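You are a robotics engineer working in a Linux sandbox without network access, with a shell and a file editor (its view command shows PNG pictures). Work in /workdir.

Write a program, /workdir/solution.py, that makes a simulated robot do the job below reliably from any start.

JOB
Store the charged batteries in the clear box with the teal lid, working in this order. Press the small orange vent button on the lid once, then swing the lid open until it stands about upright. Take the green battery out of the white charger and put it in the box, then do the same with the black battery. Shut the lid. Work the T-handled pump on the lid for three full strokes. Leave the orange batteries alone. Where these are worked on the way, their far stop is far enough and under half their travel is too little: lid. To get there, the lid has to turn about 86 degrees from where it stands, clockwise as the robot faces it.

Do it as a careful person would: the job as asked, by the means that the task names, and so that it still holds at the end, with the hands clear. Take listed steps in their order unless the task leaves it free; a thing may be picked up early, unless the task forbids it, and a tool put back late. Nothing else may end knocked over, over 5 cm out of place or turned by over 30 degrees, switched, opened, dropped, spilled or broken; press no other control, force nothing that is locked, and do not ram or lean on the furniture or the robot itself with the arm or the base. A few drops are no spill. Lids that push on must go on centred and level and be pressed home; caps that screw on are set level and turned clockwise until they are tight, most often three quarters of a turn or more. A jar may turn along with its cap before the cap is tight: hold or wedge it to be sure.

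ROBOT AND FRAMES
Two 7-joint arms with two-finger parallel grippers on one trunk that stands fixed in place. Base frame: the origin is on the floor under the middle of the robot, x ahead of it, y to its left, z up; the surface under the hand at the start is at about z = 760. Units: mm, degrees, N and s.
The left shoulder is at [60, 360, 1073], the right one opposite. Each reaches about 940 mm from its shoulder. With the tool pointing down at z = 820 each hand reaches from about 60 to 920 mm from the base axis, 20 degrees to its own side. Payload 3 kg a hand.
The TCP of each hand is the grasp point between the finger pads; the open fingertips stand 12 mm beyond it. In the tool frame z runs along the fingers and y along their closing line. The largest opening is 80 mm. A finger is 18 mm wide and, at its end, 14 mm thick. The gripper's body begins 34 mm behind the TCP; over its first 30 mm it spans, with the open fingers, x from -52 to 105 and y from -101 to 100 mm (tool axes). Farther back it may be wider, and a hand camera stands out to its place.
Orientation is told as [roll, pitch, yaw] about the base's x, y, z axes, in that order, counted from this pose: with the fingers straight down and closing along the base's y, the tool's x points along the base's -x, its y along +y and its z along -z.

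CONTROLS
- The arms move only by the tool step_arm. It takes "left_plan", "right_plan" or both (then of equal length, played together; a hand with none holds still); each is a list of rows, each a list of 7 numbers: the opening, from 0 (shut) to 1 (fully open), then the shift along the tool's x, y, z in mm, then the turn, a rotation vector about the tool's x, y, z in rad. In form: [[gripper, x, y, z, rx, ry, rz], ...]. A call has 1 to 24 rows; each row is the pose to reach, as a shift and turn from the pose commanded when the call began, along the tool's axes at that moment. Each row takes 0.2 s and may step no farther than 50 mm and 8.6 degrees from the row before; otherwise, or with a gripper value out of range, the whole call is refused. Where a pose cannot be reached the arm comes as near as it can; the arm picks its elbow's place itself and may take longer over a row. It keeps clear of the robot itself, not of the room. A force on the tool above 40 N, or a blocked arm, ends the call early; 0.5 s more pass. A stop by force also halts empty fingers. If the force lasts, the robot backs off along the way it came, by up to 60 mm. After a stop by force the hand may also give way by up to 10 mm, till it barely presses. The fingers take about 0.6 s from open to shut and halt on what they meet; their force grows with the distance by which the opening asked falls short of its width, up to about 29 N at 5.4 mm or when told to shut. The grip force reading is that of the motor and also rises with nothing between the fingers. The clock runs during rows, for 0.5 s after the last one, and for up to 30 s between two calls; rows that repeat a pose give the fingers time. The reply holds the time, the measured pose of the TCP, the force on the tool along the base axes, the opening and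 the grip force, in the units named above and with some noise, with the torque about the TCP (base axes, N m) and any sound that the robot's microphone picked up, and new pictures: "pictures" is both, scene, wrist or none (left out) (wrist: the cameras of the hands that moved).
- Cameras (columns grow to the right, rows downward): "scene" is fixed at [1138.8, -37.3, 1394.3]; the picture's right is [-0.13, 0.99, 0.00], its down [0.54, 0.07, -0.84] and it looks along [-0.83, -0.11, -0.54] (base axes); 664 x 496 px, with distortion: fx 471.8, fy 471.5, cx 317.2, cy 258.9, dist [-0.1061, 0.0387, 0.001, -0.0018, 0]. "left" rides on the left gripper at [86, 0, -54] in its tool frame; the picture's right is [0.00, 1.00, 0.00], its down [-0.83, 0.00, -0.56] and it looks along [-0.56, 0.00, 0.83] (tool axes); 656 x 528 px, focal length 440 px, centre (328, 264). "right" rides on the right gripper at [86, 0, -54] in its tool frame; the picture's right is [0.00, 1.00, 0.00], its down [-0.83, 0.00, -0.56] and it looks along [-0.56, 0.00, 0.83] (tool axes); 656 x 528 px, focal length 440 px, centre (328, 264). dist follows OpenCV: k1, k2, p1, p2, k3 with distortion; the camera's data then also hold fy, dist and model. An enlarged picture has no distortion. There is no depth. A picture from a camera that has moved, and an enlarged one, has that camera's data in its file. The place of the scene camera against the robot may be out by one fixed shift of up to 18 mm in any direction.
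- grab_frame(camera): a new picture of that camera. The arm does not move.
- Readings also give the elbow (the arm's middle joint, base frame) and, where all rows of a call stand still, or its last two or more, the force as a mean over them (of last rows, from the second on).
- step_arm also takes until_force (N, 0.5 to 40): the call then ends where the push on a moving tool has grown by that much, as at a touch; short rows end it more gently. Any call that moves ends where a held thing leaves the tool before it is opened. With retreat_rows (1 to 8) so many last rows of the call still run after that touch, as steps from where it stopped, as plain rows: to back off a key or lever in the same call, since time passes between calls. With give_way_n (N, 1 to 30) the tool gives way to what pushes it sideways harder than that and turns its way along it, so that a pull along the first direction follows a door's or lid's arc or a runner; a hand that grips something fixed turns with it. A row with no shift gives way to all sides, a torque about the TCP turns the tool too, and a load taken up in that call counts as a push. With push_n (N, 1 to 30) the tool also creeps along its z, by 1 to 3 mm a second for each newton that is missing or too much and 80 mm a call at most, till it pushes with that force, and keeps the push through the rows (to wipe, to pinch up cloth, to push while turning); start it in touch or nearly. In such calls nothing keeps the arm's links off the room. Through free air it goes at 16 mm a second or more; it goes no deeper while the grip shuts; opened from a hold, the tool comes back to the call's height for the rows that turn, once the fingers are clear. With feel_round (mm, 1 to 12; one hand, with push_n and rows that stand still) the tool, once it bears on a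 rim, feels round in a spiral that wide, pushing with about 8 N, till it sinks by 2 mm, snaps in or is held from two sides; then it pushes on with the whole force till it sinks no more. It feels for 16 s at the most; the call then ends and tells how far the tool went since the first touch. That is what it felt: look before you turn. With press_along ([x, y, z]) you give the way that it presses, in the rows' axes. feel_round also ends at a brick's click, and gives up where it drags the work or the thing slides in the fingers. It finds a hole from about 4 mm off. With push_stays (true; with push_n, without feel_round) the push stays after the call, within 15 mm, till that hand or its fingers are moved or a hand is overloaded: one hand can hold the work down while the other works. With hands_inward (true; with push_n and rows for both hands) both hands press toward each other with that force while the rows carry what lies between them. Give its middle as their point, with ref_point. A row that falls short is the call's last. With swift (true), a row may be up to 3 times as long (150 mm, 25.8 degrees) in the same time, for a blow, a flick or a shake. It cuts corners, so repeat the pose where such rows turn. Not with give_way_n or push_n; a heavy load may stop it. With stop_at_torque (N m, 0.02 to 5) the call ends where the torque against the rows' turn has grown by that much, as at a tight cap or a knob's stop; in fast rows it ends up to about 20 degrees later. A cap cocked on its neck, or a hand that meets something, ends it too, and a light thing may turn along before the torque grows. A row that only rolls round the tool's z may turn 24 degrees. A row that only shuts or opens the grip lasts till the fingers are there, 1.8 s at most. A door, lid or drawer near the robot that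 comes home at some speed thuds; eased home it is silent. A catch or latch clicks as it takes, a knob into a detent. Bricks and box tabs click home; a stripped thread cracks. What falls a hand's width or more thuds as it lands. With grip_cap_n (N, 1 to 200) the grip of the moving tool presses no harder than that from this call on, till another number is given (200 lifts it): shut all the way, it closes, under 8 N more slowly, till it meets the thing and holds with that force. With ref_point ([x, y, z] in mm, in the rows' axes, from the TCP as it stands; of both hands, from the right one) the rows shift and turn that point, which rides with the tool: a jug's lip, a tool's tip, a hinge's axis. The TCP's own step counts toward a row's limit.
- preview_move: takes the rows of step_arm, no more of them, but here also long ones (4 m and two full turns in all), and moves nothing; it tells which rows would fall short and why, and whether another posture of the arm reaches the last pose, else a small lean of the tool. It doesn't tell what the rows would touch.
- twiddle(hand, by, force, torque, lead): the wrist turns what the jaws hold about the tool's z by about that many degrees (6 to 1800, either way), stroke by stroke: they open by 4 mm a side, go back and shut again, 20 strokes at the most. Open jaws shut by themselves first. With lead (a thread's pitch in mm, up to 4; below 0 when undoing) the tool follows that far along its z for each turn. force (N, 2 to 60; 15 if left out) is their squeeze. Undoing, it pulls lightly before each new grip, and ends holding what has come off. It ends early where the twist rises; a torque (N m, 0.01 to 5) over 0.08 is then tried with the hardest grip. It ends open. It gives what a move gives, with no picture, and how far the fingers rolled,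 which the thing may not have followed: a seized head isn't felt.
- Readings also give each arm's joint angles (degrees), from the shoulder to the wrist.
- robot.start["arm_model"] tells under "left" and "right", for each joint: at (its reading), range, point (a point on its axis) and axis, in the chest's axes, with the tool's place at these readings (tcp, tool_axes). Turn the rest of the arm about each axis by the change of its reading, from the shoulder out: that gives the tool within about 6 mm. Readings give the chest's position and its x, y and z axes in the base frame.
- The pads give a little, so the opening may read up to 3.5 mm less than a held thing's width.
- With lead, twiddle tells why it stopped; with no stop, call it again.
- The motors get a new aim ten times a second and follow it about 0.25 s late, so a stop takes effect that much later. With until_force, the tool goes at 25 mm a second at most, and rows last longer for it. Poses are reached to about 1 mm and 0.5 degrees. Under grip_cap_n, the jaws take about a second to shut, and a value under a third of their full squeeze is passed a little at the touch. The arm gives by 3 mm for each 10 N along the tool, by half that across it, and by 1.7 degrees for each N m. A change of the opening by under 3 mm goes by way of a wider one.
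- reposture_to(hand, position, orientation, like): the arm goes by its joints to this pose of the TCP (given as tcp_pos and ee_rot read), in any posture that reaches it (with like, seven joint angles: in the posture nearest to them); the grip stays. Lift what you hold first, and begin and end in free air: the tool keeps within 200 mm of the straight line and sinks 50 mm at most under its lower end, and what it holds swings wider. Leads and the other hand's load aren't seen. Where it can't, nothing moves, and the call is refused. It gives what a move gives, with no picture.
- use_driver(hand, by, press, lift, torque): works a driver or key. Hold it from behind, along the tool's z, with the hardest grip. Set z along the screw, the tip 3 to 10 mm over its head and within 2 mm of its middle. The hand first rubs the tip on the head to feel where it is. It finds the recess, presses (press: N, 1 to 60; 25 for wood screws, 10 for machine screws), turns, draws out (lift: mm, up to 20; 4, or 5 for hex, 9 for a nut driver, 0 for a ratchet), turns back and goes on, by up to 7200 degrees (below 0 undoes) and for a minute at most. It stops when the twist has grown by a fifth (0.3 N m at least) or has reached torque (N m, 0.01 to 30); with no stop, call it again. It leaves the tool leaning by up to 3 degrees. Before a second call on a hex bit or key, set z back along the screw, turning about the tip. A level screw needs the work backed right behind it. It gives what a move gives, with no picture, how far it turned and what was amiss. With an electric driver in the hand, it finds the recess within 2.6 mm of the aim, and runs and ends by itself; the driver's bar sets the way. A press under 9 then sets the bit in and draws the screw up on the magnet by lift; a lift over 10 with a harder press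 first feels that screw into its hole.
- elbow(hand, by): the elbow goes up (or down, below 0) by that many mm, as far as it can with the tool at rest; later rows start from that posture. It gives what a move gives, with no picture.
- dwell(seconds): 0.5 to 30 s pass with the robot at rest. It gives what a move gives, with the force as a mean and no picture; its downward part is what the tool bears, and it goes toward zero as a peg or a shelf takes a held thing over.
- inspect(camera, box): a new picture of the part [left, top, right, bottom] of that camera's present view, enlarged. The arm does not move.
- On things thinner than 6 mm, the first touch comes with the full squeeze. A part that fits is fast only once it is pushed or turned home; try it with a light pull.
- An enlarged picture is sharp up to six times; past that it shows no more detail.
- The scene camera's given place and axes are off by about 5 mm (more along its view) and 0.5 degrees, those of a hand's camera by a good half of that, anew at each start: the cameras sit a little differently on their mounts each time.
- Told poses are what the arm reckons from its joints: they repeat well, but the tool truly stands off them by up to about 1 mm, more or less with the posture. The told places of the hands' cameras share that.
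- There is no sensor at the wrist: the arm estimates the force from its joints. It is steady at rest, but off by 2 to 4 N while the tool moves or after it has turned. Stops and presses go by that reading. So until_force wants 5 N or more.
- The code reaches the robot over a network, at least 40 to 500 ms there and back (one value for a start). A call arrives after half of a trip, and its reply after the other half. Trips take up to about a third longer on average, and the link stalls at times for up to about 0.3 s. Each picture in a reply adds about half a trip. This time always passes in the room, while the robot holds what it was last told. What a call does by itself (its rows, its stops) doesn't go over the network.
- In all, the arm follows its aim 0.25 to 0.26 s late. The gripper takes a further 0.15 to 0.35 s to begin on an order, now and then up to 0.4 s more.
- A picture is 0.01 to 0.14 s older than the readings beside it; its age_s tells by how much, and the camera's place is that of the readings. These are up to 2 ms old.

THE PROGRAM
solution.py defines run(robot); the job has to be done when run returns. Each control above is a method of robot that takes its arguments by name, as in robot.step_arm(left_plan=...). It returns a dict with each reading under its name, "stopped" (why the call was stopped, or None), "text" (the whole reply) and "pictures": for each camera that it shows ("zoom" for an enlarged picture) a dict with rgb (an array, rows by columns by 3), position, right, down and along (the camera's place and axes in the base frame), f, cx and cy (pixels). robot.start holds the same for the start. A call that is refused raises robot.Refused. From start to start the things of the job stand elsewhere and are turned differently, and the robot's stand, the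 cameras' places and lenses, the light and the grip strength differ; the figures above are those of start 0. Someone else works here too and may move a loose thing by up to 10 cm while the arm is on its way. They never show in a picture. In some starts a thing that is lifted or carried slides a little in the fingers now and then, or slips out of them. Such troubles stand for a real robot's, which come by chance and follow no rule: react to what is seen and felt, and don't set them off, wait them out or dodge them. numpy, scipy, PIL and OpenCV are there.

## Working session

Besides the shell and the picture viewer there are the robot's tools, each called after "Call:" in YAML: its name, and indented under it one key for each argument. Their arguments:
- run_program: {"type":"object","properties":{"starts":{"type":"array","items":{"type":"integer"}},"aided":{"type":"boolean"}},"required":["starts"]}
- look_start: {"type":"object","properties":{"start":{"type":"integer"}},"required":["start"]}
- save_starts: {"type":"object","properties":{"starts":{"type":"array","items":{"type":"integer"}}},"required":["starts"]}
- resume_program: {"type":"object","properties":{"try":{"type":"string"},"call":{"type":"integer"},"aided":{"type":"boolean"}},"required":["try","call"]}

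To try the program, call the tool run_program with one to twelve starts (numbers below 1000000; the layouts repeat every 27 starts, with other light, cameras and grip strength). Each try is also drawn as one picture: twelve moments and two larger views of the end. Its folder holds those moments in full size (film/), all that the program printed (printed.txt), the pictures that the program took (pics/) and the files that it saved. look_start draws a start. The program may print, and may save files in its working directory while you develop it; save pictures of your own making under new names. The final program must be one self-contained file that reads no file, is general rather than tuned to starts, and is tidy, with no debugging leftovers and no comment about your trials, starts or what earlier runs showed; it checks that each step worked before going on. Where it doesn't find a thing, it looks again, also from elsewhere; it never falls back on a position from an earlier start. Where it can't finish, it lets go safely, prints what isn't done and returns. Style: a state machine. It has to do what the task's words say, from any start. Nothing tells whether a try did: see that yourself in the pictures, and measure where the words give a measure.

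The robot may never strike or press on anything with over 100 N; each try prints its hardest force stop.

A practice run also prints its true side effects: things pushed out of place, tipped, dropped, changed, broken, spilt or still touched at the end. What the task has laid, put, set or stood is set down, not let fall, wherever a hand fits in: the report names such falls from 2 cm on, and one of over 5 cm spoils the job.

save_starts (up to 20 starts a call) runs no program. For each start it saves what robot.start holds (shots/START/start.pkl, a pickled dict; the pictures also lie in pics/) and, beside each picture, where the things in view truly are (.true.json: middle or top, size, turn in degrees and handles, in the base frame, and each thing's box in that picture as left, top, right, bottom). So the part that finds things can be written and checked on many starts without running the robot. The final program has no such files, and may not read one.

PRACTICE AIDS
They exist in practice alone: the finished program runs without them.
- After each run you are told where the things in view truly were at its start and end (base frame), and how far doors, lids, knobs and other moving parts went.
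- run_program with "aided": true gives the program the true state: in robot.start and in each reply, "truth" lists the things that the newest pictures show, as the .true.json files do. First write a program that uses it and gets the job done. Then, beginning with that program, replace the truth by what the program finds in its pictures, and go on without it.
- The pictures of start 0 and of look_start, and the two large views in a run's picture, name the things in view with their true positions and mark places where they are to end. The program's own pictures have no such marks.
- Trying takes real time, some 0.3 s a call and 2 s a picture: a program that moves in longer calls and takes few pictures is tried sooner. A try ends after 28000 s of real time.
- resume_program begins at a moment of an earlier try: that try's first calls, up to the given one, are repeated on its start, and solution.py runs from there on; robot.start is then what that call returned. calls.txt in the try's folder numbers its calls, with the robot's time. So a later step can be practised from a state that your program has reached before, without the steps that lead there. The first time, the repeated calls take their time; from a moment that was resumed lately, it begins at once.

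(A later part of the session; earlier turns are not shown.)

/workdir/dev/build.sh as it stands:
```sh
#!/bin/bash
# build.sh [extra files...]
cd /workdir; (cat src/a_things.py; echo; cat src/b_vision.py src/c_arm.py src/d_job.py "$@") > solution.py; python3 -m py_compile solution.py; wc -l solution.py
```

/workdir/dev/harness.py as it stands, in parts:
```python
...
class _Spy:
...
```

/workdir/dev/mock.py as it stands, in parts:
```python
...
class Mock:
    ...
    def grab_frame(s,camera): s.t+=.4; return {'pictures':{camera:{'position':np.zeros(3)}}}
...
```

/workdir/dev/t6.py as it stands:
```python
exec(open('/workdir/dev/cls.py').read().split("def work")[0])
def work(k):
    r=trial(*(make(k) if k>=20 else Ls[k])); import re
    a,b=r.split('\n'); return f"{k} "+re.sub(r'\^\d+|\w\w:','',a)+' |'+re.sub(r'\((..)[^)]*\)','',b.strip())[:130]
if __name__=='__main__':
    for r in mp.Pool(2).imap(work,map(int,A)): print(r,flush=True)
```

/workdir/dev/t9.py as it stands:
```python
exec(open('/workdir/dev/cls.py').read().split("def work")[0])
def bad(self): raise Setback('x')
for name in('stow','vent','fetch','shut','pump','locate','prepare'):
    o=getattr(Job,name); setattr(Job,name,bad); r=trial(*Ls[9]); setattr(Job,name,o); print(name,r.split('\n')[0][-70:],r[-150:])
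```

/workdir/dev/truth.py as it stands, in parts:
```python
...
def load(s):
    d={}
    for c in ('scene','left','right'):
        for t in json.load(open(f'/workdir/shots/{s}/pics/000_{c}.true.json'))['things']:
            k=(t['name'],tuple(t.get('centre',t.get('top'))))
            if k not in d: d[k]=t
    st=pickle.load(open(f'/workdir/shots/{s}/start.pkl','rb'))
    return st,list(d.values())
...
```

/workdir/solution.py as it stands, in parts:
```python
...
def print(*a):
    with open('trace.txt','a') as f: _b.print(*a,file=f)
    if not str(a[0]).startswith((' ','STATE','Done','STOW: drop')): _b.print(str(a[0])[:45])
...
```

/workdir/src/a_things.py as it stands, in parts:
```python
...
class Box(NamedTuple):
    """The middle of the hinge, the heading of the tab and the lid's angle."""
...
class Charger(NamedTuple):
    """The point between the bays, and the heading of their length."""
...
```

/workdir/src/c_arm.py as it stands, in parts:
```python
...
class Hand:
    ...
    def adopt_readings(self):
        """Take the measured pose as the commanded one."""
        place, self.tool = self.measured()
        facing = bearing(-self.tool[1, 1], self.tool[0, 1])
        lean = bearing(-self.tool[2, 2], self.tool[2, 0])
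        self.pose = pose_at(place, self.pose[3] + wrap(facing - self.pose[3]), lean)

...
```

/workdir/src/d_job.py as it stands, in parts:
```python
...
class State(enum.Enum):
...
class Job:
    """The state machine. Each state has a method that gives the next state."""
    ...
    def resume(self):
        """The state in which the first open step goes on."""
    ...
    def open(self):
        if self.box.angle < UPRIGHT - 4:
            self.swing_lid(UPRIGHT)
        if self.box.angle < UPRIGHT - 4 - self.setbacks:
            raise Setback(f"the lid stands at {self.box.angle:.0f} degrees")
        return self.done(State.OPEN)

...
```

```bash
cd /workdir && cat dev/replay.py; grep -n "^ *#1[2-4][0-9] \|^[A-Z]" runs/016_start72/trace.txt | sed -n '/#12[0-9]/,/#140/p' | cut -c1-150 | head -50
```

```text
import sys,pickle,glob,time; sys.path.insert(0,'/workdir/dev')
exec(''.join(open('/workdir/src/'+f).read() for f in('a_things.py','b_vision.py','c_arm.py','d_job.py')))
from mont import mont
np.set_printoptions(suppress=True,precision=1,linewidth=200)
def rundir(run):
    a=str(run).split('.'); return glob.glob(f'/workdir/runs/{int(a[0]):03d}_start'+(a[1] if len(a)>1 else '*'))[0]
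class Fake:
    def grab_frame(s,camera): return s.r
def views(run):
    "yields call number, camera, view (with .rgb), true box, true batteries"
    L=pickle.load(open(rundir(run)+'/log.pkl','rb')); f=Fake(); f.start=L[0][2]; H={h:Hand(f,h) for h in('left','right')}
    for n,(name,kw,r) in enumerate(L):
        if 'left_tcp_pos' in r:
            for h in H.values(): h.reply=r; h.view=None
        if name!='grab_frame': continue
        c=kw['camera']; f.r=r; v=View(r['pictures'][c]) if c=='scene' else H[c].look(); v.rgb=r['pictures'][c]['rgb']; v.hand=H.get(c); v.pic=r['pictures'][c]
        T=r.get('truth') or []; l=[t for t in T if t['name']=='lid']; B=None
        if l:
            l=l[0]; u=np.subtract(l['handles'][0],l['pivot']); hd=np.degrees(np.arctan2(u[1],u[0]) if l['now']<30 else np.arctan2(l['axis'][0],-l['axis'][1])); B=Box(*l['pivot'][:2],hd,l['now'])
        yield n,c,v,B,[t for t in T if t['name']=='rechargeable battery']
def draw(view,solids,im=None,col=(0,0,255)):
    if im is None: im=view.rgb[:,:,::-1].copy()
    for x in solids: cv2.polylines(im,[cv2.convexHull(np.round(view.project(x)*8).astype(np.int32))],True,col,1,cv2.LINE_AA,3)
    return im
if __name__=='__main__':
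    ims=[]
    for n,c,v,B,bats in views(sys.argv[1]):
        if len(sys.argv)>2 and str(n) not in sys.argv[2:]: continue
        im=v.rgb[:,:,::-1].copy()
        if B and c!='scene':
            vals,m,s=fit_outline(v,v.teal,lambda x:Box(*x).shape(),B,(6,6,4,.01),(14,8,4,3)); e=vals-B
            print(n,c,'err uv',(np.r_[e[:2],0]@turn('z',B.heading))[:2],e[2:],round(m,2),round(s,2)); draw(v,Box(*vals).shape()[0],im)
        cv2.putText(im,str(n),(5,25),0,1,(0,0,255),2); ims.append(im)
    mont(ims,'/tmp/m.jpg',3 if len(ims)<10 else 5,656 if len(ims)<10 else 400)
237:  #120 t350.0 r n23 [674.3, -36.6, 918.6] [-0.2, 30.1, -36.1] F [0.7, -2.5, 3.8] w 79.9 0.0 [34, 48, -21, 70, 39, 85, 42]
238:  #121 grab_frame {'camera': 'right'}
241:  #122 t352.1 r n2 [675.1, -35.6, 917.6] [-0.2, 30.1, -33.2] F [-0.3, -2.7, 3.0] w 79.9 0.1 [34, 49, -20, 67, 38, 87, 41]
242:  #123 t353.7 r n1 [675.2, -35.6, 917.8] [-0.2, 30.1, -33.3] F [-0.3, -2.0, 2.7] w 20.8 0.0 [34, 49, -20, 67, 38, 87, 41]
243:  #124 t362.1 r n24 until_force=6 [674.9, -34.9, 775.3] [-0.2, 30.1, -33.3] F [2.5, 0.4, 1.1] w 20.8 0.0 [33, 62, -18, 65, 41, 77, 36] stopped in 
244:  #125 t363.2 r n2 grip_cap_n=200 [675.1, -35.0, 775.5] [0.4, 30.0, -33.0] F [2.3, 0.9, 0.7] w 13.2 24.7 [33, 62, -18, 66, 42, 77, 36]
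245:  #126 t365.2 r n6 [675.1, -35.6, 790.2] [0.4, 30.0, -33.0] F [2.6, 0.9, -0.3] w 13.2 25.2 [33, 60, -18, 67, 41, 77, 36]
246:  #127 t367.3 r n7 [676.0, -37.3, 918.3] [0.4, 30.0, -32.7] F [-1.0, -0.6, 1.4] w 0.0 19.4 [33, 49, -19, 68, 37, 86, 40] heard: thud
247:FETCH: the battery has left the fingers
248:STATE recover
249:  #128 t368.8 r n2 grip_cap_n=200 [675.4, -36.8, 917.5] [0.3, 30.0, -32.5] F [0.0, -0.2, 0.3] w 11.9 0.0 [33, 49, -19, 68, 37, 86, 40]
250:  #129 t370.6 r n5 [675.7, -37.4, 957.6] [0.3, 30.0, -32.4] F [0.9, 0.9, -1.6] w 11.9 0.1 [33, 46, -19, 66, 36, 90, 42]
252:  #130 t374.2 r n11 [509.6, 20.5, 1099.4] [0.5, 12.2, -67.9] F [0.2, -1.2, 3.3] w 79.9 0.1 [60, 4, -24, 110, 15, 62, 97]
253:STATE locate
254:  #131 grab_frame {'camera': 'right'}
259:STATE seek
261:  #132 grab_frame {'camera': 'scene'}
265:  #133 t382.6 r n17 [598.5, -10.1, 1100.1] [0.0, 12.0, 68.0] F [3.5, 2.1, -3.9] w 79.9 0.2 [47, 23, -15, 81, -1, 85, -35]
266:  #134 t386.5 r n16 [675.2, -37.2, 1099.8] [0.1, 12.1, -172.2] F [2.1, 5.1, -4.6] w 79.9 0.1 [30, 18, -2, 92, -4, 57, -157]
267:  #135 grab_frame {'camera': 'right'}
271:  #136 t389.8 r n3 [743.8, -85.1, 1099.8] [-0.2, 12.2, 174.4] F [3.2, 4.5, -4.0] w 79.9 0.0 [29, 27, -8, 78, -1, 62, -151]
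272:  #137 grab_frame {'camera': 'right'}
276:  #138 t393.8 r n9 [511.4, 21.3, 1099.6] [0.1, 12.1, -128.3] F [1.7, 4.6, -3.2] w 79.9 0.1 [33, 0, 6, 117, 3, 50, -193]
277:  #139 grab_frame {'camera': 'right'}
281:  #140 t399.2 r n18 [422.5, 6.1, 1100.0] [-0.2, 10.4, 87.6] F [2.7, 0.0, -3.4] w 79.9 0.0 [33, -2, 14, 115, -6, 74, -38]
```

```bash
cd /workdir && cat > dev/mkresume.py <<'E'
import sys,pickle,glob,re
run,hand,ndone=sys.argv[1:4]
a=run.split('.'); d=glob.glob(f'/workdir/runs/{int(a[0]):03d}_start{a[1]}')[0]
L=pickle.load(open(d+'/log.pkl','rb')); S=L[0][2]
loc=[l for l in open(d+'/trace.txt') if l.startswith('    locate')][-1]
box,ch=[[float(x) for x in m.split(',')] for m in re.findall(r'array\(\[(.*?)\]\)',loc)]
import json
am=json.dumps(S['arm_model'],default=lambda x:x.tolist())
open('/workdir/dev/resume.py','w').write(f'''
def run(robot):
    spy=_Spy(robot); st=dict(robot.start); st['arm_model']={am}
    st['pictures']={{c:robot.grab_frame(camera=c)['pictures'][c] for c in('scene','left','right')}}; spy.start=st; spy.log[0]=('start',{{}},st)
    try:
        job=Job(spy); job.steps=job.steps[{ndone}:]; job.box=Box(*{box}); job.charger=Charger(*{ch}); job.hand=job.hands[{int(hand=="right")}]
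        job.hand.pose[3]={sys.argv[4]}; job.hand.adopt_readings()
        job.lost_at=np.array([{sys.argv[5]},900.]); job.setbacks=3
        job.prepare=lambda: State.LOCATE
        job.run()
    finally:
        _pickle.dump(spy.log,open('log.pkl','wb'))
''')
E
grep -n "best" runs/016_start56/trace.txt | sed -n '14,22p' | cut -c1-120; sed -n '175,176p' runs/016_start56/trace.txt | cut -c1-120; sed -n '251,252p' runs/016_start72/trace.txt | cut -c1-120
```

```text
141:    best 0.9s right [ 472.6   15.4 1100.   401.1   12. ] top 1100
153:    best 0.8s right [ 751.2  -48.9 1100.   362.7   12. ] top 1100
159:    best 2.9s right [771.2 -39.9 943.  345.    0. ] top 1100
175:    best 0.6s right [ 472.9   15.  1100.   401.    12. ] top 1100
187:    best 0.7s right [ 770.   -40.7 1100.   364.    12. ] top 1100
192:    best 0.6s right [ 689.1 -180.9 1100.   334.3   12. ] top 1100
197:    best 0.5s right [ 472.5   15.  1100.   401.1   12. ] top 1100
202:    best 0.1s right [ 370.    0. 1270.  180.   10.] top 1270
209:    best 2.5s right [776.5 -45.7 893.  264.    0. ] top 1270
    best 0.6s right [ 472.9   15.  1100.   401.    12. ] top 1100
  #88 t234.2 r n18 [472.7, 15.0, 1099.4] [0.0, 12.0, -138.8] F [1.4, -2.1, -0.7] w 79.9 0.1 [52, -5, -10, 124, -1, 49, -
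    best 0.7s right [ 510.6   22.8 1100.   111.8   12. ] top 1100
  #130 t374.2 r n11 [509.6, 20.5, 1099.4] [0.5, 12.2, -67.9] F [0.2, -1.2, 3.3] w 79.9 0.1 [60, 4, -24, 110, 15, 62, 97]
```

```bash
cd /workdir && python3 dev/mkresume.py 16.56 right 2 401 770,-40 && bash dev/build.sh dev/harness.py dev/resume.py && tail -12 dev/resume.py | cut -c1-220
```

```text
1513 solution.py

def run(robot):
    spy=_Spy(robot); st=dict(robot.start); st['arm_model']={"left": {"at": [20.52, 0.48, 4.84, 89.09, 0.01, 90.4, 25.43], "range": [[-164.0, 164.0], [-99.0, 99.0], [-164.0, 164.0], [6.0, 174.0], [-164.0, 164.0], [-33.0, 
    st['pictures']={c:robot.grab_frame(camera=c)['pictures'][c] for c in('scene','left','right')}; spy.start=st; spy.log[0]=('start',{},st)
    try:
        job=Job(spy); job.steps=job.steps[2:]; job.box=Box(*[447.1, -64.5, 70.5, 89.5]); job.charger=Charger(*[692.1, -183.9, -0.1]); job.hand=job.hands[1]
        job.hand.pose[3]=401; job.hand.adopt_readings()
        job.lost_at=np.array([770,-40,900.]); job.setbacks=3
        job.prepare=lambda: State.LOCATE
        job.run()
    finally:
        _pickle.dump(spy.log,open('log.pkl','wb'))
```

Call:
resume_program:
  try: "016_start56"
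  call: 88
  aided: true

```text
start 56: the program crashed; ended at 234 s after 0 calls; force stops 0; side effects: none; picture: runs/017_start56/film.png
truly, at the start (base frame, mm): vent key middle [445.0, 72.0, 862.0], slid to -0.0 (shut 0.0, open 2.0); lid middle [475.0, 20.0, 857.0], turned to -0.0 degrees (shut 0.0, open 90.0); rechargeable battery middle [690.0, -158.0, 786.0], turned -90.0 degrees; rechargeable battery middle [690.0, -202.0, 786.0], turned -90.0 degrees; pump handle middle [471.0, 8.0, 932.0], slid to -0.0 (shut 0.0, open 40.0); desk fan vanes middle [675.0, -541.0, 1025.0], turned to 0.0 degrees (shut 0.0, open 180.0); rechargeable battery middle [490.0, -330.0, 767.0], turned -90.0 degrees; rechargeable battery middle [490.0, -360.0, 767.0], turned -90.0 degrees
truly, at the end (base frame, mm): lid middle [446.0, -65.0, 940.0], turned to 89.7 degrees (shut 0.0, open 90.0); rechargeable battery middle [759.0, -38.0, 785.0], turned 109.0 degrees; vacuum box top [474.0, 15.0, 764.0], turned 161.0 degrees; rechargeable battery middle [690.0, -202.0, 786.0], turned -90.0 degrees; pump handle middle [421.0, -136.0, 927.0], slid to -0.0 (shut 0.0, open 40.0); vacuum box middle [471.0, 8.0, 804.0], turned 161.0 degrees; charging pad middle [671.0, 20.0, 766.0], turned -90.0 degrees; spring contact middle [665.0, -158.0, 783.0], slid to -0.0 (shut 0.0, open 2.0); battery charger middle [690.0, -180.0, 772.0], turned -90.0 degrees; desk lamp middle [701.0, 270.0, 988.0], turned -80.0 degrees
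truly, parts that move: vent key slides from 0 (shut) to 2 (open) mm: -0 at the start, -0 to 1.7 on the way, -0 at the end; lid turns from 0 (shut) to 90 (open) degrees: -0 at the start, -0 to 89.7 on the way, 89.7 at the end; pump handle slides from 0 (shut) to 40 (open) mm: -0 at the start, -0 to -0 on the way, -0 at the end; desk fan vanes turns from 0 (shut) to 180 (open) degrees: 0 at the start, 0 to 0 on the way, 0 at the end; spring contact slides from 0 (shut) to 2 (open) mm: 1.5 at the start, -0 to 1.6 on the way, -0 at the end; desk lamp switch slides from 0 (shut) to 2 (open) mm: -0 at the start, -0 to -0 on the way, -0 at the end
Traceback (most recent call last):
  File "solution.py", line 1504, in run
    spy=_Spy(robot); st=dict(robot.start); st['arm_model']={"left": {"at": [20.52, 0.48, 4.84, 89.09, 0.01, 90.4, 25.43], "range": [[-164.0, 164.0], [-99.0, 99.0], [-164.0, 164.0], [6.0, 174.0], [-164.0, 164.0], [-33.0, 179.0], [-209.0, 119.0]], "point": [[60.0, 360.0, 0.0], [60.0, 360.0, 0.0], [62.5, 359.1, 316.0], [137.0, 323.7, 315.3], [483.5, 159.6, 400.7], [483.5, 159.6, 400.7], [563.0, 121.7, 293.7]], "axis": [[0.0, 0.0, -1.0], [0.3506, 0.9365, 0.0], [-0.0079, 0.003, -1.0], [0.4284, 0.9036, -0.0007], [-0.9036, 0.4284, -0.0075], [0.4284, 0.9036, -0.0009], [-0.0001, 0.0011, 1.0]], "slides": [false, false, false, false, false, false, false], "tcp": [563.0, 121.6, 193.7], "tool_axes": [[-1.0, -0.0012, -0.0001], [-0.0012, 1.0, -0.0011], [0.0001, -0.0011, -1.0]]}, "right": {"at": [2.66, -29.92, 4.42, 133.28, 2.26, 76.58, 6.0], "range": [[-164.0, 164.0], [-99.0, 99.0], [-164.0, 164.0], [6.0, 174.0], [-164.0, 164.0], [-33.0, 179.0], [-209.0, 119.0]], "point": [[60.0, -360.0, 0.0], [60.0, -360.0, 0.0], [-97.5, -367.3, 273.9], [-26.5, -357.7, 314.9], [363.6, -313.6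, 306.0], [363.6, -313.6, 306.0], [451.2, -304.4, 199.0]], "axis": [[0.0, 0.0, 1.0], [-0.0464, 0.9989, 0.0], [-0.4983, -0.0231, 0.8667], [-0.113, 0.9929, -0.0385], [0.9674, 0.1011, -0.232], [-0.104, 0.9946, 0.0], [0.0, 0.0, -1.0]], "slides": [false, false, false, false, false, false, false], "tcp": [451.2, -304.4, 99.0], "tool_axes": [[-1.0, 0.0006, 0.0], [0.0006, 1.0, 0.0], [0.0, 0.0, -1.0]]}}
                                                                                                                                                                                                                                                                                                                                                                                                                                                                                                                                                                                                                           ^^^^^
NameError: name 'false' is not defined. Did you mean: 'False'?
```

```bash
cd /workdir && sed -i "s/^am=json.dumps(S\['arm_model'\],default=lambda x:x.tolist())/am=json.loads(json.dumps(S['arm_model'],default=lambda x:x.tolist()))/" dev/mkresume.py && python3 dev/mkresume.py 16.56 right 2 401 770,-40 && bash dev/build.sh dev/harness.py dev/resume.py
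```

```text
1513 solution.py
```

Call:
resume_program:
  try: "016_start56"
  call: 88
  aided: true

```text
start 56: the program ran to its end; ended at 518 s after 114 calls; force stops 0; side effects: none; picture: runs/018_start56/film.png
truly, at the start (base frame, mm): vent key middle [445.0, 72.0, 862.0], slid to -0.0 (shut 0.0, open 2.0); lid middle [475.0, 20.0, 857.0], turned to -0.0 degrees (shut 0.0, open 90.0); rechargeable battery middle [690.0, -158.0, 786.0], turned -90.0 degrees; rechargeable battery middle [690.0, -202.0, 786.0], turned -90.0 degrees; pump handle middle [471.0, 8.0, 932.0], slid to -0.0 (shut 0.0, open 40.0); desk fan vanes middle [675.0, -541.0, 1025.0], turned to 0.0 degrees (shut 0.0, open 180.0); rechargeable battery middle [490.0, -330.0, 767.0], turned -90.0 degrees; rechargeable battery middle [490.0, -360.0, 767.0], turned -90.0 degrees
truly, at the end (base frame, mm): vent key middle [443.0, 69.0, 862.0], slid to -0.0 (shut 0.0, open 2.0); lid middle [473.0, 18.0, 857.0], turned to -0.0 degrees (shut 0.0, open 90.0); pump handle middle [469.0, 6.0, 932.0], slid to -0.0 (shut 0.0, open 40.0); desk fan vanes middle [675.0, -541.0, 1025.0], turned to 0.0 degrees (shut 0.0, open 180.0)
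truly, parts that move: vent key slides from 0 (shut) to 2 (open) mm: -0 at the start, -0 to -0 on the way, -0 at the end; lid turns from 0 (shut) to 90 (open) degrees: -0 at the start, -0 to 89.7 on the way, -0 at the end; pump handle slides from 0 (shut) to 40 (open) mm: -0 at the start, -0 to 40 on the way, -0 at the end; desk fan vanes turns from 0 (shut) to 180 (open) degrees: 0 at the start, 0 to 0 on the way, 0 at the end; spring contact slides from 0 (shut) to 2 (open) mm: -0 at the start, -0 to 1.6 on the way, -0 at the end; desk lamp switch slides from 0 (shut) to 2 (open) mm: -0 at the start, -0 to -0 on the way, -0 at the end; left desk drawer slides from 0 (shut) to 355 (open) mm: 0 at the start, 0 to 0 on the way, 0 at the end
FETCH: the battery is not where it was
FETCH: the battery has left the fingers
STOW: stopped in row 1 (right hand): the held
The job is done.
```

```bash
cd /workdir && grep -v "T lid\|grab_frame" runs/018_start56/trace.txt | sed -n '1,150p' | cut -c1-135 | sed 's/np.int64//; s/array//g' | grep -v "^    best\|STATE locate\|^    locate" | sed -n '18,125p'
```

```text
STATE fetch
  #12 t269.6 r n19 [776.2, -40.9, 893.3] [-0.1, 0.1, -0.1] F [-0.8, -0.3, -0.1] w 79.9 0.0 [27, 57, -6, 55, 5, 67, 22]
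    find_cell 1.3s (None, ([ 691.9, -182. ,   -0.2]))
FETCH: the battery is not where it was
STATE recover
  #14 t272.6 r n5 [776.3, -40.7, 933.0] [-0.1, 0.1, -0.1] F [-0.4, 0.9, 0.3] w 79.9 0.1 [27, 55, -6, 53, 5, 71, 22]
  #15 t277.5 r n19 [472.7, 15.3, 1100.5] [0.0, 4.3, 79.1] F [0.3, -1.4, 0.1] w 79.9 0.0 [41, 2, 1, 110, -2, 70, -35]
  #16 t281.9 r n19 [472.5, 15.0, 1100.5] [0.0, 12.0, -138.9] F [1.5, -0.1, -0.2] w 79.9 0.0 [41, -5, 0, 124, 0, 49, -178]
STATE seek
    find_cell 1.7s (None, ([ 691.9, -182. ,   -0.2]))
    find_cell 0.0s (None, ([ 683.5, -168.7,    0. ]))
  #19 t289.1 r n8 [769.8, -40.6, 1100.1] [0.1, 12.0, -175.9] F [1.1, -0.2, 0.3] w 79.9 0.0 [32, 38, -12, 62, 3, 68, -161]
    find_cell 0.8s (None, ([ 689.6, -181.6,    0. ]))
  #21 t292.6 r n5 [690.8, -182.6, 1100.1] [0.1, 12.2, 154.1] F [1.9, -2.1, 0.0] w 79.9 0.0 [38, 13, -22, 100, -3, 58, -135]
    find_cell 0.7s (None, ([ 690.2, -180.6,    0.1]))
  #23 t296.6 r n10 [472.7, 15.4, 1100.1] [0.2, 12.0, -138.9] F [2.4, -1.5, 0.8] w 79.9 0.0 [50, -5, -7, 124, -1, 49, -177]
    find_cell 1.4s (None, ([ 690.2, -180.6,    0.1]))
  #25 t302.3 r n17 [410.1, 6.2, 1100.5] [-0.1, 10.7, 86.6] F [0.7, -0.7, -0.7] w 79.9 0.0 [44, -3, 4, 116, -6, 75, -35]
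  #26 t306.3 r n17 [369.2, 0.2, 1269.9] [0.0, 9.9, -0.1] F [-0.9, -2.5, 1.0] w 79.9 0.0 [44, -9, 1, 99, 7, 97, 46]
    find_cell 0.7s ((([777.1, -39.1, 768. ]), (174), False), ([ 692.3, -181.5,   -0. ]))
STATE fetch
  #28 t313.5 r n14 [472.6, 15.0, 1100.1] [-0.1, 2.6, 61.0] F [-0.8, -2.4, -1.3] w 79.9 0.0 [40, 2, 2, 111, -1, 69, -18]
  #29 t316.7 r n13 [776.3, -45.6, 917.8] [0.1, 0.1, 84.0] F [-0.2, -0.3, 0.4] w 79.9 0.0 [26, 55, -4, 55, 3, 69, -61]
    find_cell 1.5s (None, ([ 692.3, -181.5,   -0. ]))
  #31 t320.1 r n2 [776.6, -39.5, 918.5] [0.0, 0.0, 83.9] F [-0.1, -1.5, 0.2] w 79.9 0.0 [26, 56, -4, 54, 3, 69, -61]
    find_cell 1.9s (None, ([ 692.3, -181.5,   -0. ]))
  #33 t323.0 r n1 [776.6, -39.5, 918.5] [0.0, 0.0, 84.0] F [-0.1, -1.1, -0.9] w 79.9 0.0 [26, 56, -4, 54, 3, 69, -61]
  #34 t324.3 r n1 [776.6, -39.5, 918.5] [0.0, 0.0, 84.0] F [-0.3, -1.1, -0.6] w 76.0 0.1 [26, 56, -4, 54, 3, 69, -61]
  #35 t331.8 r n20 until_force=6 [776.7, -40.0, 792.5] [0.0, 0.0, 84.0] F [0.2, 0.0, 1.6] w 76.0 0.1 [25, 67, -3, 52, 3, 60, -61]
  #36 t333.8 r n2 grip_cap_n=200 [776.7, -40.1, 792.3] [0.0, 0.0, 84.0] F [1.0, 0.0, 1.2] w 13.7 27.0 [25, 67, -3, 52, 3, 60, -61]
  #37 t335.6 r n6 [777.2, -39.9, 807.9] [0.0, 0.0, 84.0] F [2.7, 0.6, 1.1] w 13.7 26.9 [25, 65, -3, 53, 3, 61, -61]
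  #38 t337.4 r n6 [776.8, -40.4, 918.6] [0.0, 0.0, 83.9] F [0.2, 1.0, 1.1] w 0.0 21.3 [25, 56, -2, 54, 2, 69, -60]
FETCH: the battery has left the fingers
STATE recover
  #39 t338.8 r n2 grip_cap_n=200 [776.8, -40.4, 918.7] [0.0, 0.0, 83.9] F [0.6, 1.3, -0.1] w 12.1 0.0 [25, 56, -2, 54, 2, 69, -60]
  #40 t340.4 r n5 [776.7, -40.2, 958.6] [0.0, 0.0, 83.9] F [-0.8, -0.1, 1.2] w 12.1 0.1 [25, 54, -2, 51, 2, 74, -60]
  #41 t344.5 r n14 [473.2, 14.6, 1100.7] [-0.1, 3.2, 122.1] F [1.0, -0.2, 2.3] w 79.9 0.0 [41, 0, 1, 113, -3, 66, -77]
  #42 t347.9 r n14 [473.0, 15.1, 1100.0] [0.0, 12.0, -139.1] F [2.2, -2.0, 2.2] w 79.9 0.0 [41, -5, 0, 124, 0, 49, -178]
      T battery [764.0, -79.0, 767.0] 164.0 180
STATE seek
    find_cell 1.3s (None, ([ 692.3, -181.5,   -0. ]))
    find_cell 0.0s (None, ([ 683.6, -168.6,    0.2]))
  #45 t353.7 r n8 [777.3, -39.8, 1100.8] [-0.2, 12.1, -175.9] F [0.9, -0.8, 2.2] w 79.9 0.1 [31, 40, -10, 58, 2, 70, -161]
    find_cell 0.5s ((([764.1, -80.9, 768. ]), (75), False), ([ 690. , -181.1,    0.1]))
STATE fetch
  #47 t361.4 r n21 [764.0, -81.8, 943.2] [0.0, -0.1, 74.7] F [2.1, 0.1, 1.1] w 79.9 0.0 [37, 48, -24, 67, 20, 67, -62]
    find_cell 1.9s ((([764. , -78.6, 768. ]), (75), False), ([ 690. , -181.1,    0.1]))
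  #49 t364.5 r n2 [764.1, -79.8, 943.6] [0.0, -0.1, 74.8] F [-0.1, 1.0, 2.1] w 79.9 0.0 [37, 48, -24, 67, 20, 67, -62]
  #50 t365.9 r n1 [764.4, -79.4, 943.7] [0.0, -0.1, 74.8] F [-0.1, 1.2, 1.5] w 21.1 0.0 [37, 49, -24, 67, 20, 67, -61]
  #51 t375.4 r n21 until_force=6 [764.2, -79.7, 772.0] [0.0, -0.1, 74.8] F [-0.2, -1.1, 0.8] w 21.1 0.1 [35, 63, -20, 66, 23, 53, -63] 
  #52 t376.8 r n2 grip_cap_n=200 [764.2, -79.7, 772.0] [0.0, -0.1, 74.8] F [-0.2, 0.0, 1.0] w 12.4 27.2 [35, 63, -20, 66, 23, 53, -63]
  #53 t378.6 r n6 [764.3, -79.4, 786.7] [0.0, -0.1, 74.8] F [1.7, -0.1, -1.4] w 12.4 26.8 [35, 62, -21, 66, 22, 54, -63]
  #54 t380.8 r n8 [763.3, -77.7, 943.1] [-0.2, 0.3, 75.2] F [1.0, -1.0, 0.0] w 12.4 26.8 [37, 49, -24, 67, 19, 67, -62]
STATE stow
  #55 t385.4 r n14 [589.6, -21.9, 953.1] [0.2, -12.0, 165.6] F [1.5, -1.2, -0.3] w 12.4 26.7 [36, 25, -6, 99, 12, 64, -141]
  #56 t388.6 r n13 [466.0, 35.1, 1002.4] [0.1, -19.9, -134.0] F [1.9, -0.2, -1.0] w 0.0 20.9 [41, 18, 3, 100, -1, 80, -180] heard: thud
      T battery [488.0, 50.0, 771.0] -44.0 0
    sight_box 0.0s [447.  -63.2  70.4  90.3]
  #58 t389.6 r n2 [465.9, 35.2, 1002.5] [0.1, -20.0, -134.1] F [1.6, -1.0, 0.3] w 0.0 21.2 [41, 18, 3, 100, -1, 80, -180] stopped in ro
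STOW: stopped in row 1 (right hand): the held thing left the tool; the commanded pose is now the measured one
STATE recover
  #59 t391.1 r n2 grip_cap_n=200 [465.9, 35.2, 1002.5] [0.1, -20.0, -134.1] F [2.3, -0.5, 1.0] w 12.1 0.0 [41, 18, 3, 100, -1, 80, -180
  #60 t392.7 r n5 [465.8, 34.9, 1042.6] [0.1, -19.9, -134.1] F [1.3, -1.4, -1.6] w 12.1 0.1 [41, 16, 3, 97, -1, 85, -180]
  #61 t395.6 r n9 [474.8, 14.7, 1099.9] [0.0, 12.0, -139.5] F [2.3, -2.0, -0.1] w 79.9 0.0 [38, -5, 3, 123, 0, 49, -178]
STATE seek
    find_cell 1.8s ((([488.2,  49.5, 768. ]), (45), False), ([ 690. , -181.1,    0.1]))
Done: put the green battery in the box.
STATE seek
    find_cell 1.1s (None, ([ 690. , -181.1,    0.1]))
    find_cell 0.0s ((([ 683.8, -190.8,  786. ]), np.float64(0.26282561538254845), True), ([ 683.7, -168.8,    0.3]))
STATE fetch
  #64 t404.8 r n14 [684.1, -190.5, 892.4] [0.0, -4.1, -179.7] F [1.1, -0.5, -1.1] w 40.0 0.1 [22, 31, -8, 101, 6, 52, -169]
    find_cell 0.0s ((([ 690.2, -202.7,  786. ]), np.float64(0.07471054252475615), True), ([ 690.2, -180.7,    0.1]))
  #66 t406.8 r n2 [690.1, -202.3, 892.8] [-0.1, -4.1, -179.7] F [-0.2, -0.5, -0.4] w 40.0 0.0 [23, 31, -10, 100, 8, 52, -171]
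    find_cell 0.0s ((([ 690.3, -202.6,  786. ]), np.float64(0.00024339175093243334), True), ([ 690.3, -180.6,    0. ]))
  #68 t408.1 r n2 [690.1, -202.2, 892.9] [0.0, -4.1, -179.7] F [1.0, -1.5, -0.7] w 40.0 0.1 [23, 31, -10, 100, 8, 52, -171]
  #69 t409.3 r n1 [690.1, -202.2, 892.9] [0.0, -4.1, 179.8] F [1.4, -0.6, -0.2] w 20.0 0.0 [23, 31, -10, 100, 8, 52, -171]
  #70 t415.9 r n20 until_force=6 [690.6, -201.2, 794.4] [0.0, -4.1, 179.8] F [0.5, -0.4, 0.7] w 20.0 0.0 [20, 41, -7, 99, 8, 43, -171] 
  #71 t417.3 r n2 grip_cap_n=200 [690.1, -202.4, 794.4] [0.0, -4.1, 179.8] F [1.4, -0.8, 0.4] w 12.4 26.9 [20, 41, -7, 99, 8, 43, -171]
  #72 t419.2 r n6 [690.0, -202.1, 809.7] [0.0, -4.1, 179.8] F [-0.9, 0.5, -3.6] w 12.4 27.3 [20, 40, -7, 100, 8, 44, -171]
  #73 t420.8 r n5 [689.4, -203.3, 892.8] [-0.1, -4.0, -179.7] F [0.9, -0.2, -0.5] w 12.4 26.7 [20, 31, -7, 100, 6, 52, -170]
STATE stow
  #74 t425.9 r n18 [492.4, 37.3, 952.8] [0.1, -19.8, -133.8] F [-0.6, -0.7, -0.2] w 12.4 27.0 [38, 25, 5, 98, -3, 75, -181]
      T battery [491.0, 36.0, 944.0] -44.0 15
      T charger [689.0, -180.0, 772.0] -91.0 0
    sight_box 0.0s [446.4 -62.9  70.3  89.9]
  #76 t427.2 r n2 [494.4, 36.5, 952.7] [0.1, -19.8, -134.3] F [-2.6, 0.5, 0.5] w 12.4 26.9 [38, 25, 5, 98, -3, 75, -181]
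  #77 t429.2 r n7 [494.9, 36.1, 887.9] [0.1, -19.7, -134.3] F [-1.7, -0.6, -0.5] w 12.4 27.2 [37, 30, 5, 100, -4, 68, -180]
  #78 t434.4 r n19 until_force=8.0 [494.4, 36.6, 817.1] [0.0, -19.7, -134.3] F [1.2, 1.3, 1.2] w 12.2 27.0 [38, 37, 4, 100, -4, 61, -18
  #79 t435.8 r n2 grip_cap_n=200 [494.4, 36.6, 817.1] [0.1, -19.8, -134.3] F [1.3, 0.8, 0.5] w 25.2 0.0 [38, 37, 4, 100, -4, 61, -180]
  #80 t438.2 r n9 [494.8, 36.0, 1018.0] [0.2, 0.3, -134.8] F [1.5, 0.4, -0.5] w 25.2 0.1 [34, 9, 8, 114, -1, 55, -181]
      T battery [488.0, 31.0, 771.0] -45.0 0
    sight_box 0.0s [446.5 -62.9  70.5  90.2]
Done: put the black battery in the box.
STATE shut
  #82 t442.3 r n7 [417.4, -2.5, 1270.2] [0.2, 0.3, -134.8] F [1.3, 0.9, 0.5] w 25.2 0.0 [34, -9, 9, 99, 1, 89, -181]
  #83 t447.2 repo r [420.1, -460.2, 1270.4] [0.0, -0.2, 0.1] [9, -33, -17, 120, -9, 92, -5] [8, -33, -16, 120, -9, 92, -5]
  #84 t450.8 repo l [420.2, 0.8, 1270.5] [-0.1, 0.3, 0.2] [81, -9, -32, 98, -5, 89, 49] [76, -9, -28, 98, -4, 89, 48]
  #85 t455.4 l n20 [446.6, -61.8, 1090.4] [0.0, 0.2, -109.4] F [-0.2, 2.7, -0.7] w 68.0 0.1 [75, 3, -28, 111, 1, 65, -63]
    sight_box 0.0s [446.6 -63.8  71.1  89.5]
  #87 t456.6 l n2 [447.3, -60.8, 1091.0] [0.0, 0.1, -108.8] F [-0.9, 1.4, -0.1] w 68.0 0.0 [75, 3, -28, 111, 1, 65, -62]
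  #88 t461.4 l n19 until_force=8.0 [447.2, -61.0, 1031.2] [0.0, 0.1, -108.8] F [1.1, -1.3, 0.0] w 68.0 0.0 [79, 7, -33, 116, 4, 57, -64
  #89 t463.9 l n2 grip_cap_n=10 [447.4, -61.1, 1031.3] [0.1, 0.1, -108.8] F [0.9, -1.7, 0.1] w 50.0 8.1 [79, 7, -33, 116, 4, 57, -64]
```

```bash
cd /workdir && OMP_NUM_THREADS=1 timeout 575 python3 dev/t6.py $(seq 0 19) 2>&1 | cut -c1-170
```

```text
0 t221+12 G-33l104/-18 l104/0 G15l0/4 l104/0 G-33r360/-20 G-33r104/0 r104/0 r194/0 |lamp66 fan85 wall150 lee13 lid9 rim32
1 t211+13 G-33l107/-18 l77/0 G-33r180/-4 r102/-10 r360/0 r412/-20 G-33l77/0 l167/0 |lamp42 fan92 wall189 lee9 lid12 rim34
2 t209+11 G-13l101/-18 l71/0 G-33r180/4 r406/-20 r360/-4 r406/-20 G-33l71/0 l161/0 |lamp32 fan95 wall185 lee23 lid16 rim44
3 t194+13 G15r285/-18 r285/-10 r180/-20 r285/-10 r180/-16 r285/-10 r285/-0 r375/0 |lamp11 fan92 wall210 lee28 lid15 rim45
4 t186+11 G15r269/-18 r269/0 r360/-8 r269/-20 r360/-4 r269/0 r269/0 r359/0 |lamp62 fan95 wall182 lee19 lid10 rim44
5 t203+13 G-33l17/-18 l17/-20 G-33r360/0 r377/-20 r360/0 r377/-20 r377/0 r287/0 |lamp28 fan94 wall189 lee4 lid15 rim44
6 t181+12 G42r345/-18 r345/-20 r360/8 r345/-20 r360/4 r345/-20 r345/-0 r255/0 |lamp73 fan93 wall193 lee12 lid15 rim42
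7 t190+12 G42r262/-18 r262/-20 r180/-12 r262/-10 r180/-8 r262/-10 r262/-0 r352/0 |lamp68 fan93 wall253 lee16 lid15 rim45
8 t193+11 G-13l10/-18 l10/-20 l0/0 l10/-20 l0/0 l10/-20 l10/10 G42l100/0 |lamp37 fan94 wall189 lee8 lid15 rim46
9 t183+11 G15r333/-18 r333/-10 r360/0 r333/-20 r360/4 r333/-20 r333/-0 r243/0 |lamp58 fan93 wall189 lee38 lid15 rim46
10 t204+12 G-33l20/-18 l20/-10 G15r360/0 r380/-20 r360/0 r380/-20 r380/-0 r290/0 |lamp125 fan94 wall189 lee15 lid15 rim46
11 t225+10 G15l105/-18 l75/0 l180/-12 G61l75/0 G-33r180/0 r410/-20 G-13l75/0 l-15/0 |lamp18 fan94 wall243 lee8 lid16 rim44
12 t185+10 G-13l21/-18 l21/-10 l0/0 l21/-20 l0/-4 l21/-20 l21/-0 l111/0 |lamp94 fan95 wall185 lee14 lid15 rim46
13 t195+9 G42r295/-18 r295/-20 r180/-8 r295/-10 r180/-8 r295/-10 r295/-0 r385/0 |lamp104 fan93 wall253 lee24 lid15 rim49
14 t200+11 G42r343/-18 r343/-10 G-33r180/4 r343/-20 r180/-4 r343/-20 r343/10 r253/0 |lamp42 fan93 wall233 lee27 lid15 rim27
15 t191+10 G15r271/-18 r271/-20 r180/-16 r271/-10 r180/-12 r271/-10 r271/-0 r361/0 |lamp145 fan92 wall258 lee11 lid15 rim40
16 t206+9 G-33l185/-18 l185/-20 G42r360/24 r185/-10 r180/-16 r185/-10 r185/-0 r275/0 |lamp127 fan92 wall220 lee16 lid10 rim49
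17 t219+14 G61l281/-18 l281/-10 G-33l180/0 G61l281/-10 l180/0 l281/-10 G-13r281/-0 r191/0 |lamp83 fan94 wall243 lee9 lid15 rim46
18 t220+14 G42l112/-18 l82/0 G-13r180/8 G61r107/-10 r180/4 r107/-10 G-33l82/0 l172/0 |lamp52 fan96 wall216 lee11 lid13 rim44
19 t219+12 G15l113/-18 l83/0 G-13l180/0 l83/0 G-33r180/8 r108/-10 G-13l83/0 l-7/0 |lamp34 fan94 wall194 lee12 lid10 rim44
```

```bash
cd /workdir && OMP_NUM_THREADS=1 timeout 575 python3 dev/t9.py 2>&1 | tail -40 | cut -c1-200
```

```text
stow /12^1100 re:r333/12^1100 re:r333/12^1100 re:r333/12^1100 le:r360/0^953  'STOW: x', 'STOW: x', 'Not done: put the green battery in the box; put the black battery in the box; shut the lid; work the
vent t16+0  ss the vent button; open the lid; put the green battery in the box; put the black battery in the box; shut the lid; work the pump for three strokes.']
fetch 2^1100 re:r333/12^1100 re:r333/12^1100 re:r333/12^1100 re:r333/12^1100 FETCH: x', 'FETCH: x', 'Not done: put the green battery in the box; put the black battery in the box; shut the lid; work th
shut 2^1100 re:r333/12^1100 re:r333/12^1100 re:r333/12^1100 re:r333/12^1100 ', 'SHUT: x', 'SHUT: x', 'SHUT: x', 'SHUT: x', 'SHUT: x', 'SHUT: x', 'SHUT: x', 'SHUT: x', 'Not done: shut the lid; work the
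pump 2^1100 re:r333/12^1100 re:r333/12^1100 re:r333/12^1100 re:r333/12^1100 : x', 'PUMP: x', 'PUMP: x', 'PUMP: x', 'PUMP: x', 'PUMP: x', 'PUMP: x', 'PUMP: x', 'PUMP: x', 'PUMP: x', 'Not done: work the
locate t12+0  ss the vent button; open the lid; put the green battery in the box; put the black battery in the box; shut the lid; work the pump for three strokes.']
prepare t8+0  ss the vent button; open the lid; put the green battery in the box; put the black battery in the box; shut the lid; work the pump for three strokes.']
```

```bash
cd /workdir && bash dev/build.sh && awk 'length>100' solution.py; python3 - <<'E'
import ast,re,collections
s=open('/workdir/solution.py').read(); t=ast.parse(s)
names=collections.Counter(re.findall(r'[A-Za-z_]\w*',s))
defs=[n.name for n in ast.walk(t) if isinstance(n,(ast.FunctionDef,ast.ClassDef))]
defs+=[x.id for n in ast.walk(t) if isinstance(n,ast.Assign) for tg in n.targets for x in ast.walk(tg) if isinstance(x,ast.Name)]
defs+=[x.attr for n in ast.walk(t) if isinstance(n,ast.Assign) for tg in n.targets for x in ast.walk(tg) if isinstance(x,ast.Attribute)]
print('once:',sorted({d for d in defs if names[d]<2}))
for f in ast.walk(t):
    if isinstance(f,ast.FunctionDef):
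        st={x.id for x in ast.walk(f) if isinstance(x,ast.Name) and isinstance(x.ctx,ast.Store)}|{a.arg for a in f.args.args}
        ld={x.id for x in ast.walk(f) if isinstance(x,ast.Name) and isinstance(x.ctx,ast.Load)}
        u=st-ld-{'_','self'}
        if u: print(f.name,u)
E
grep -n "truth\|open(\|pickle\|trial\|debug\|print(" solution.py; cp solution.py dev/solution_v2.py
```

```text
1452 solution.py
once: []
1066:                print(f"{state.name}: {trouble}")
1069:        print(f"Not done: {undone}." if undone else "The job is done.")
1096:            print(f"Done: {self.steps.pop(0).words}.")
1138:    def open(self):
```

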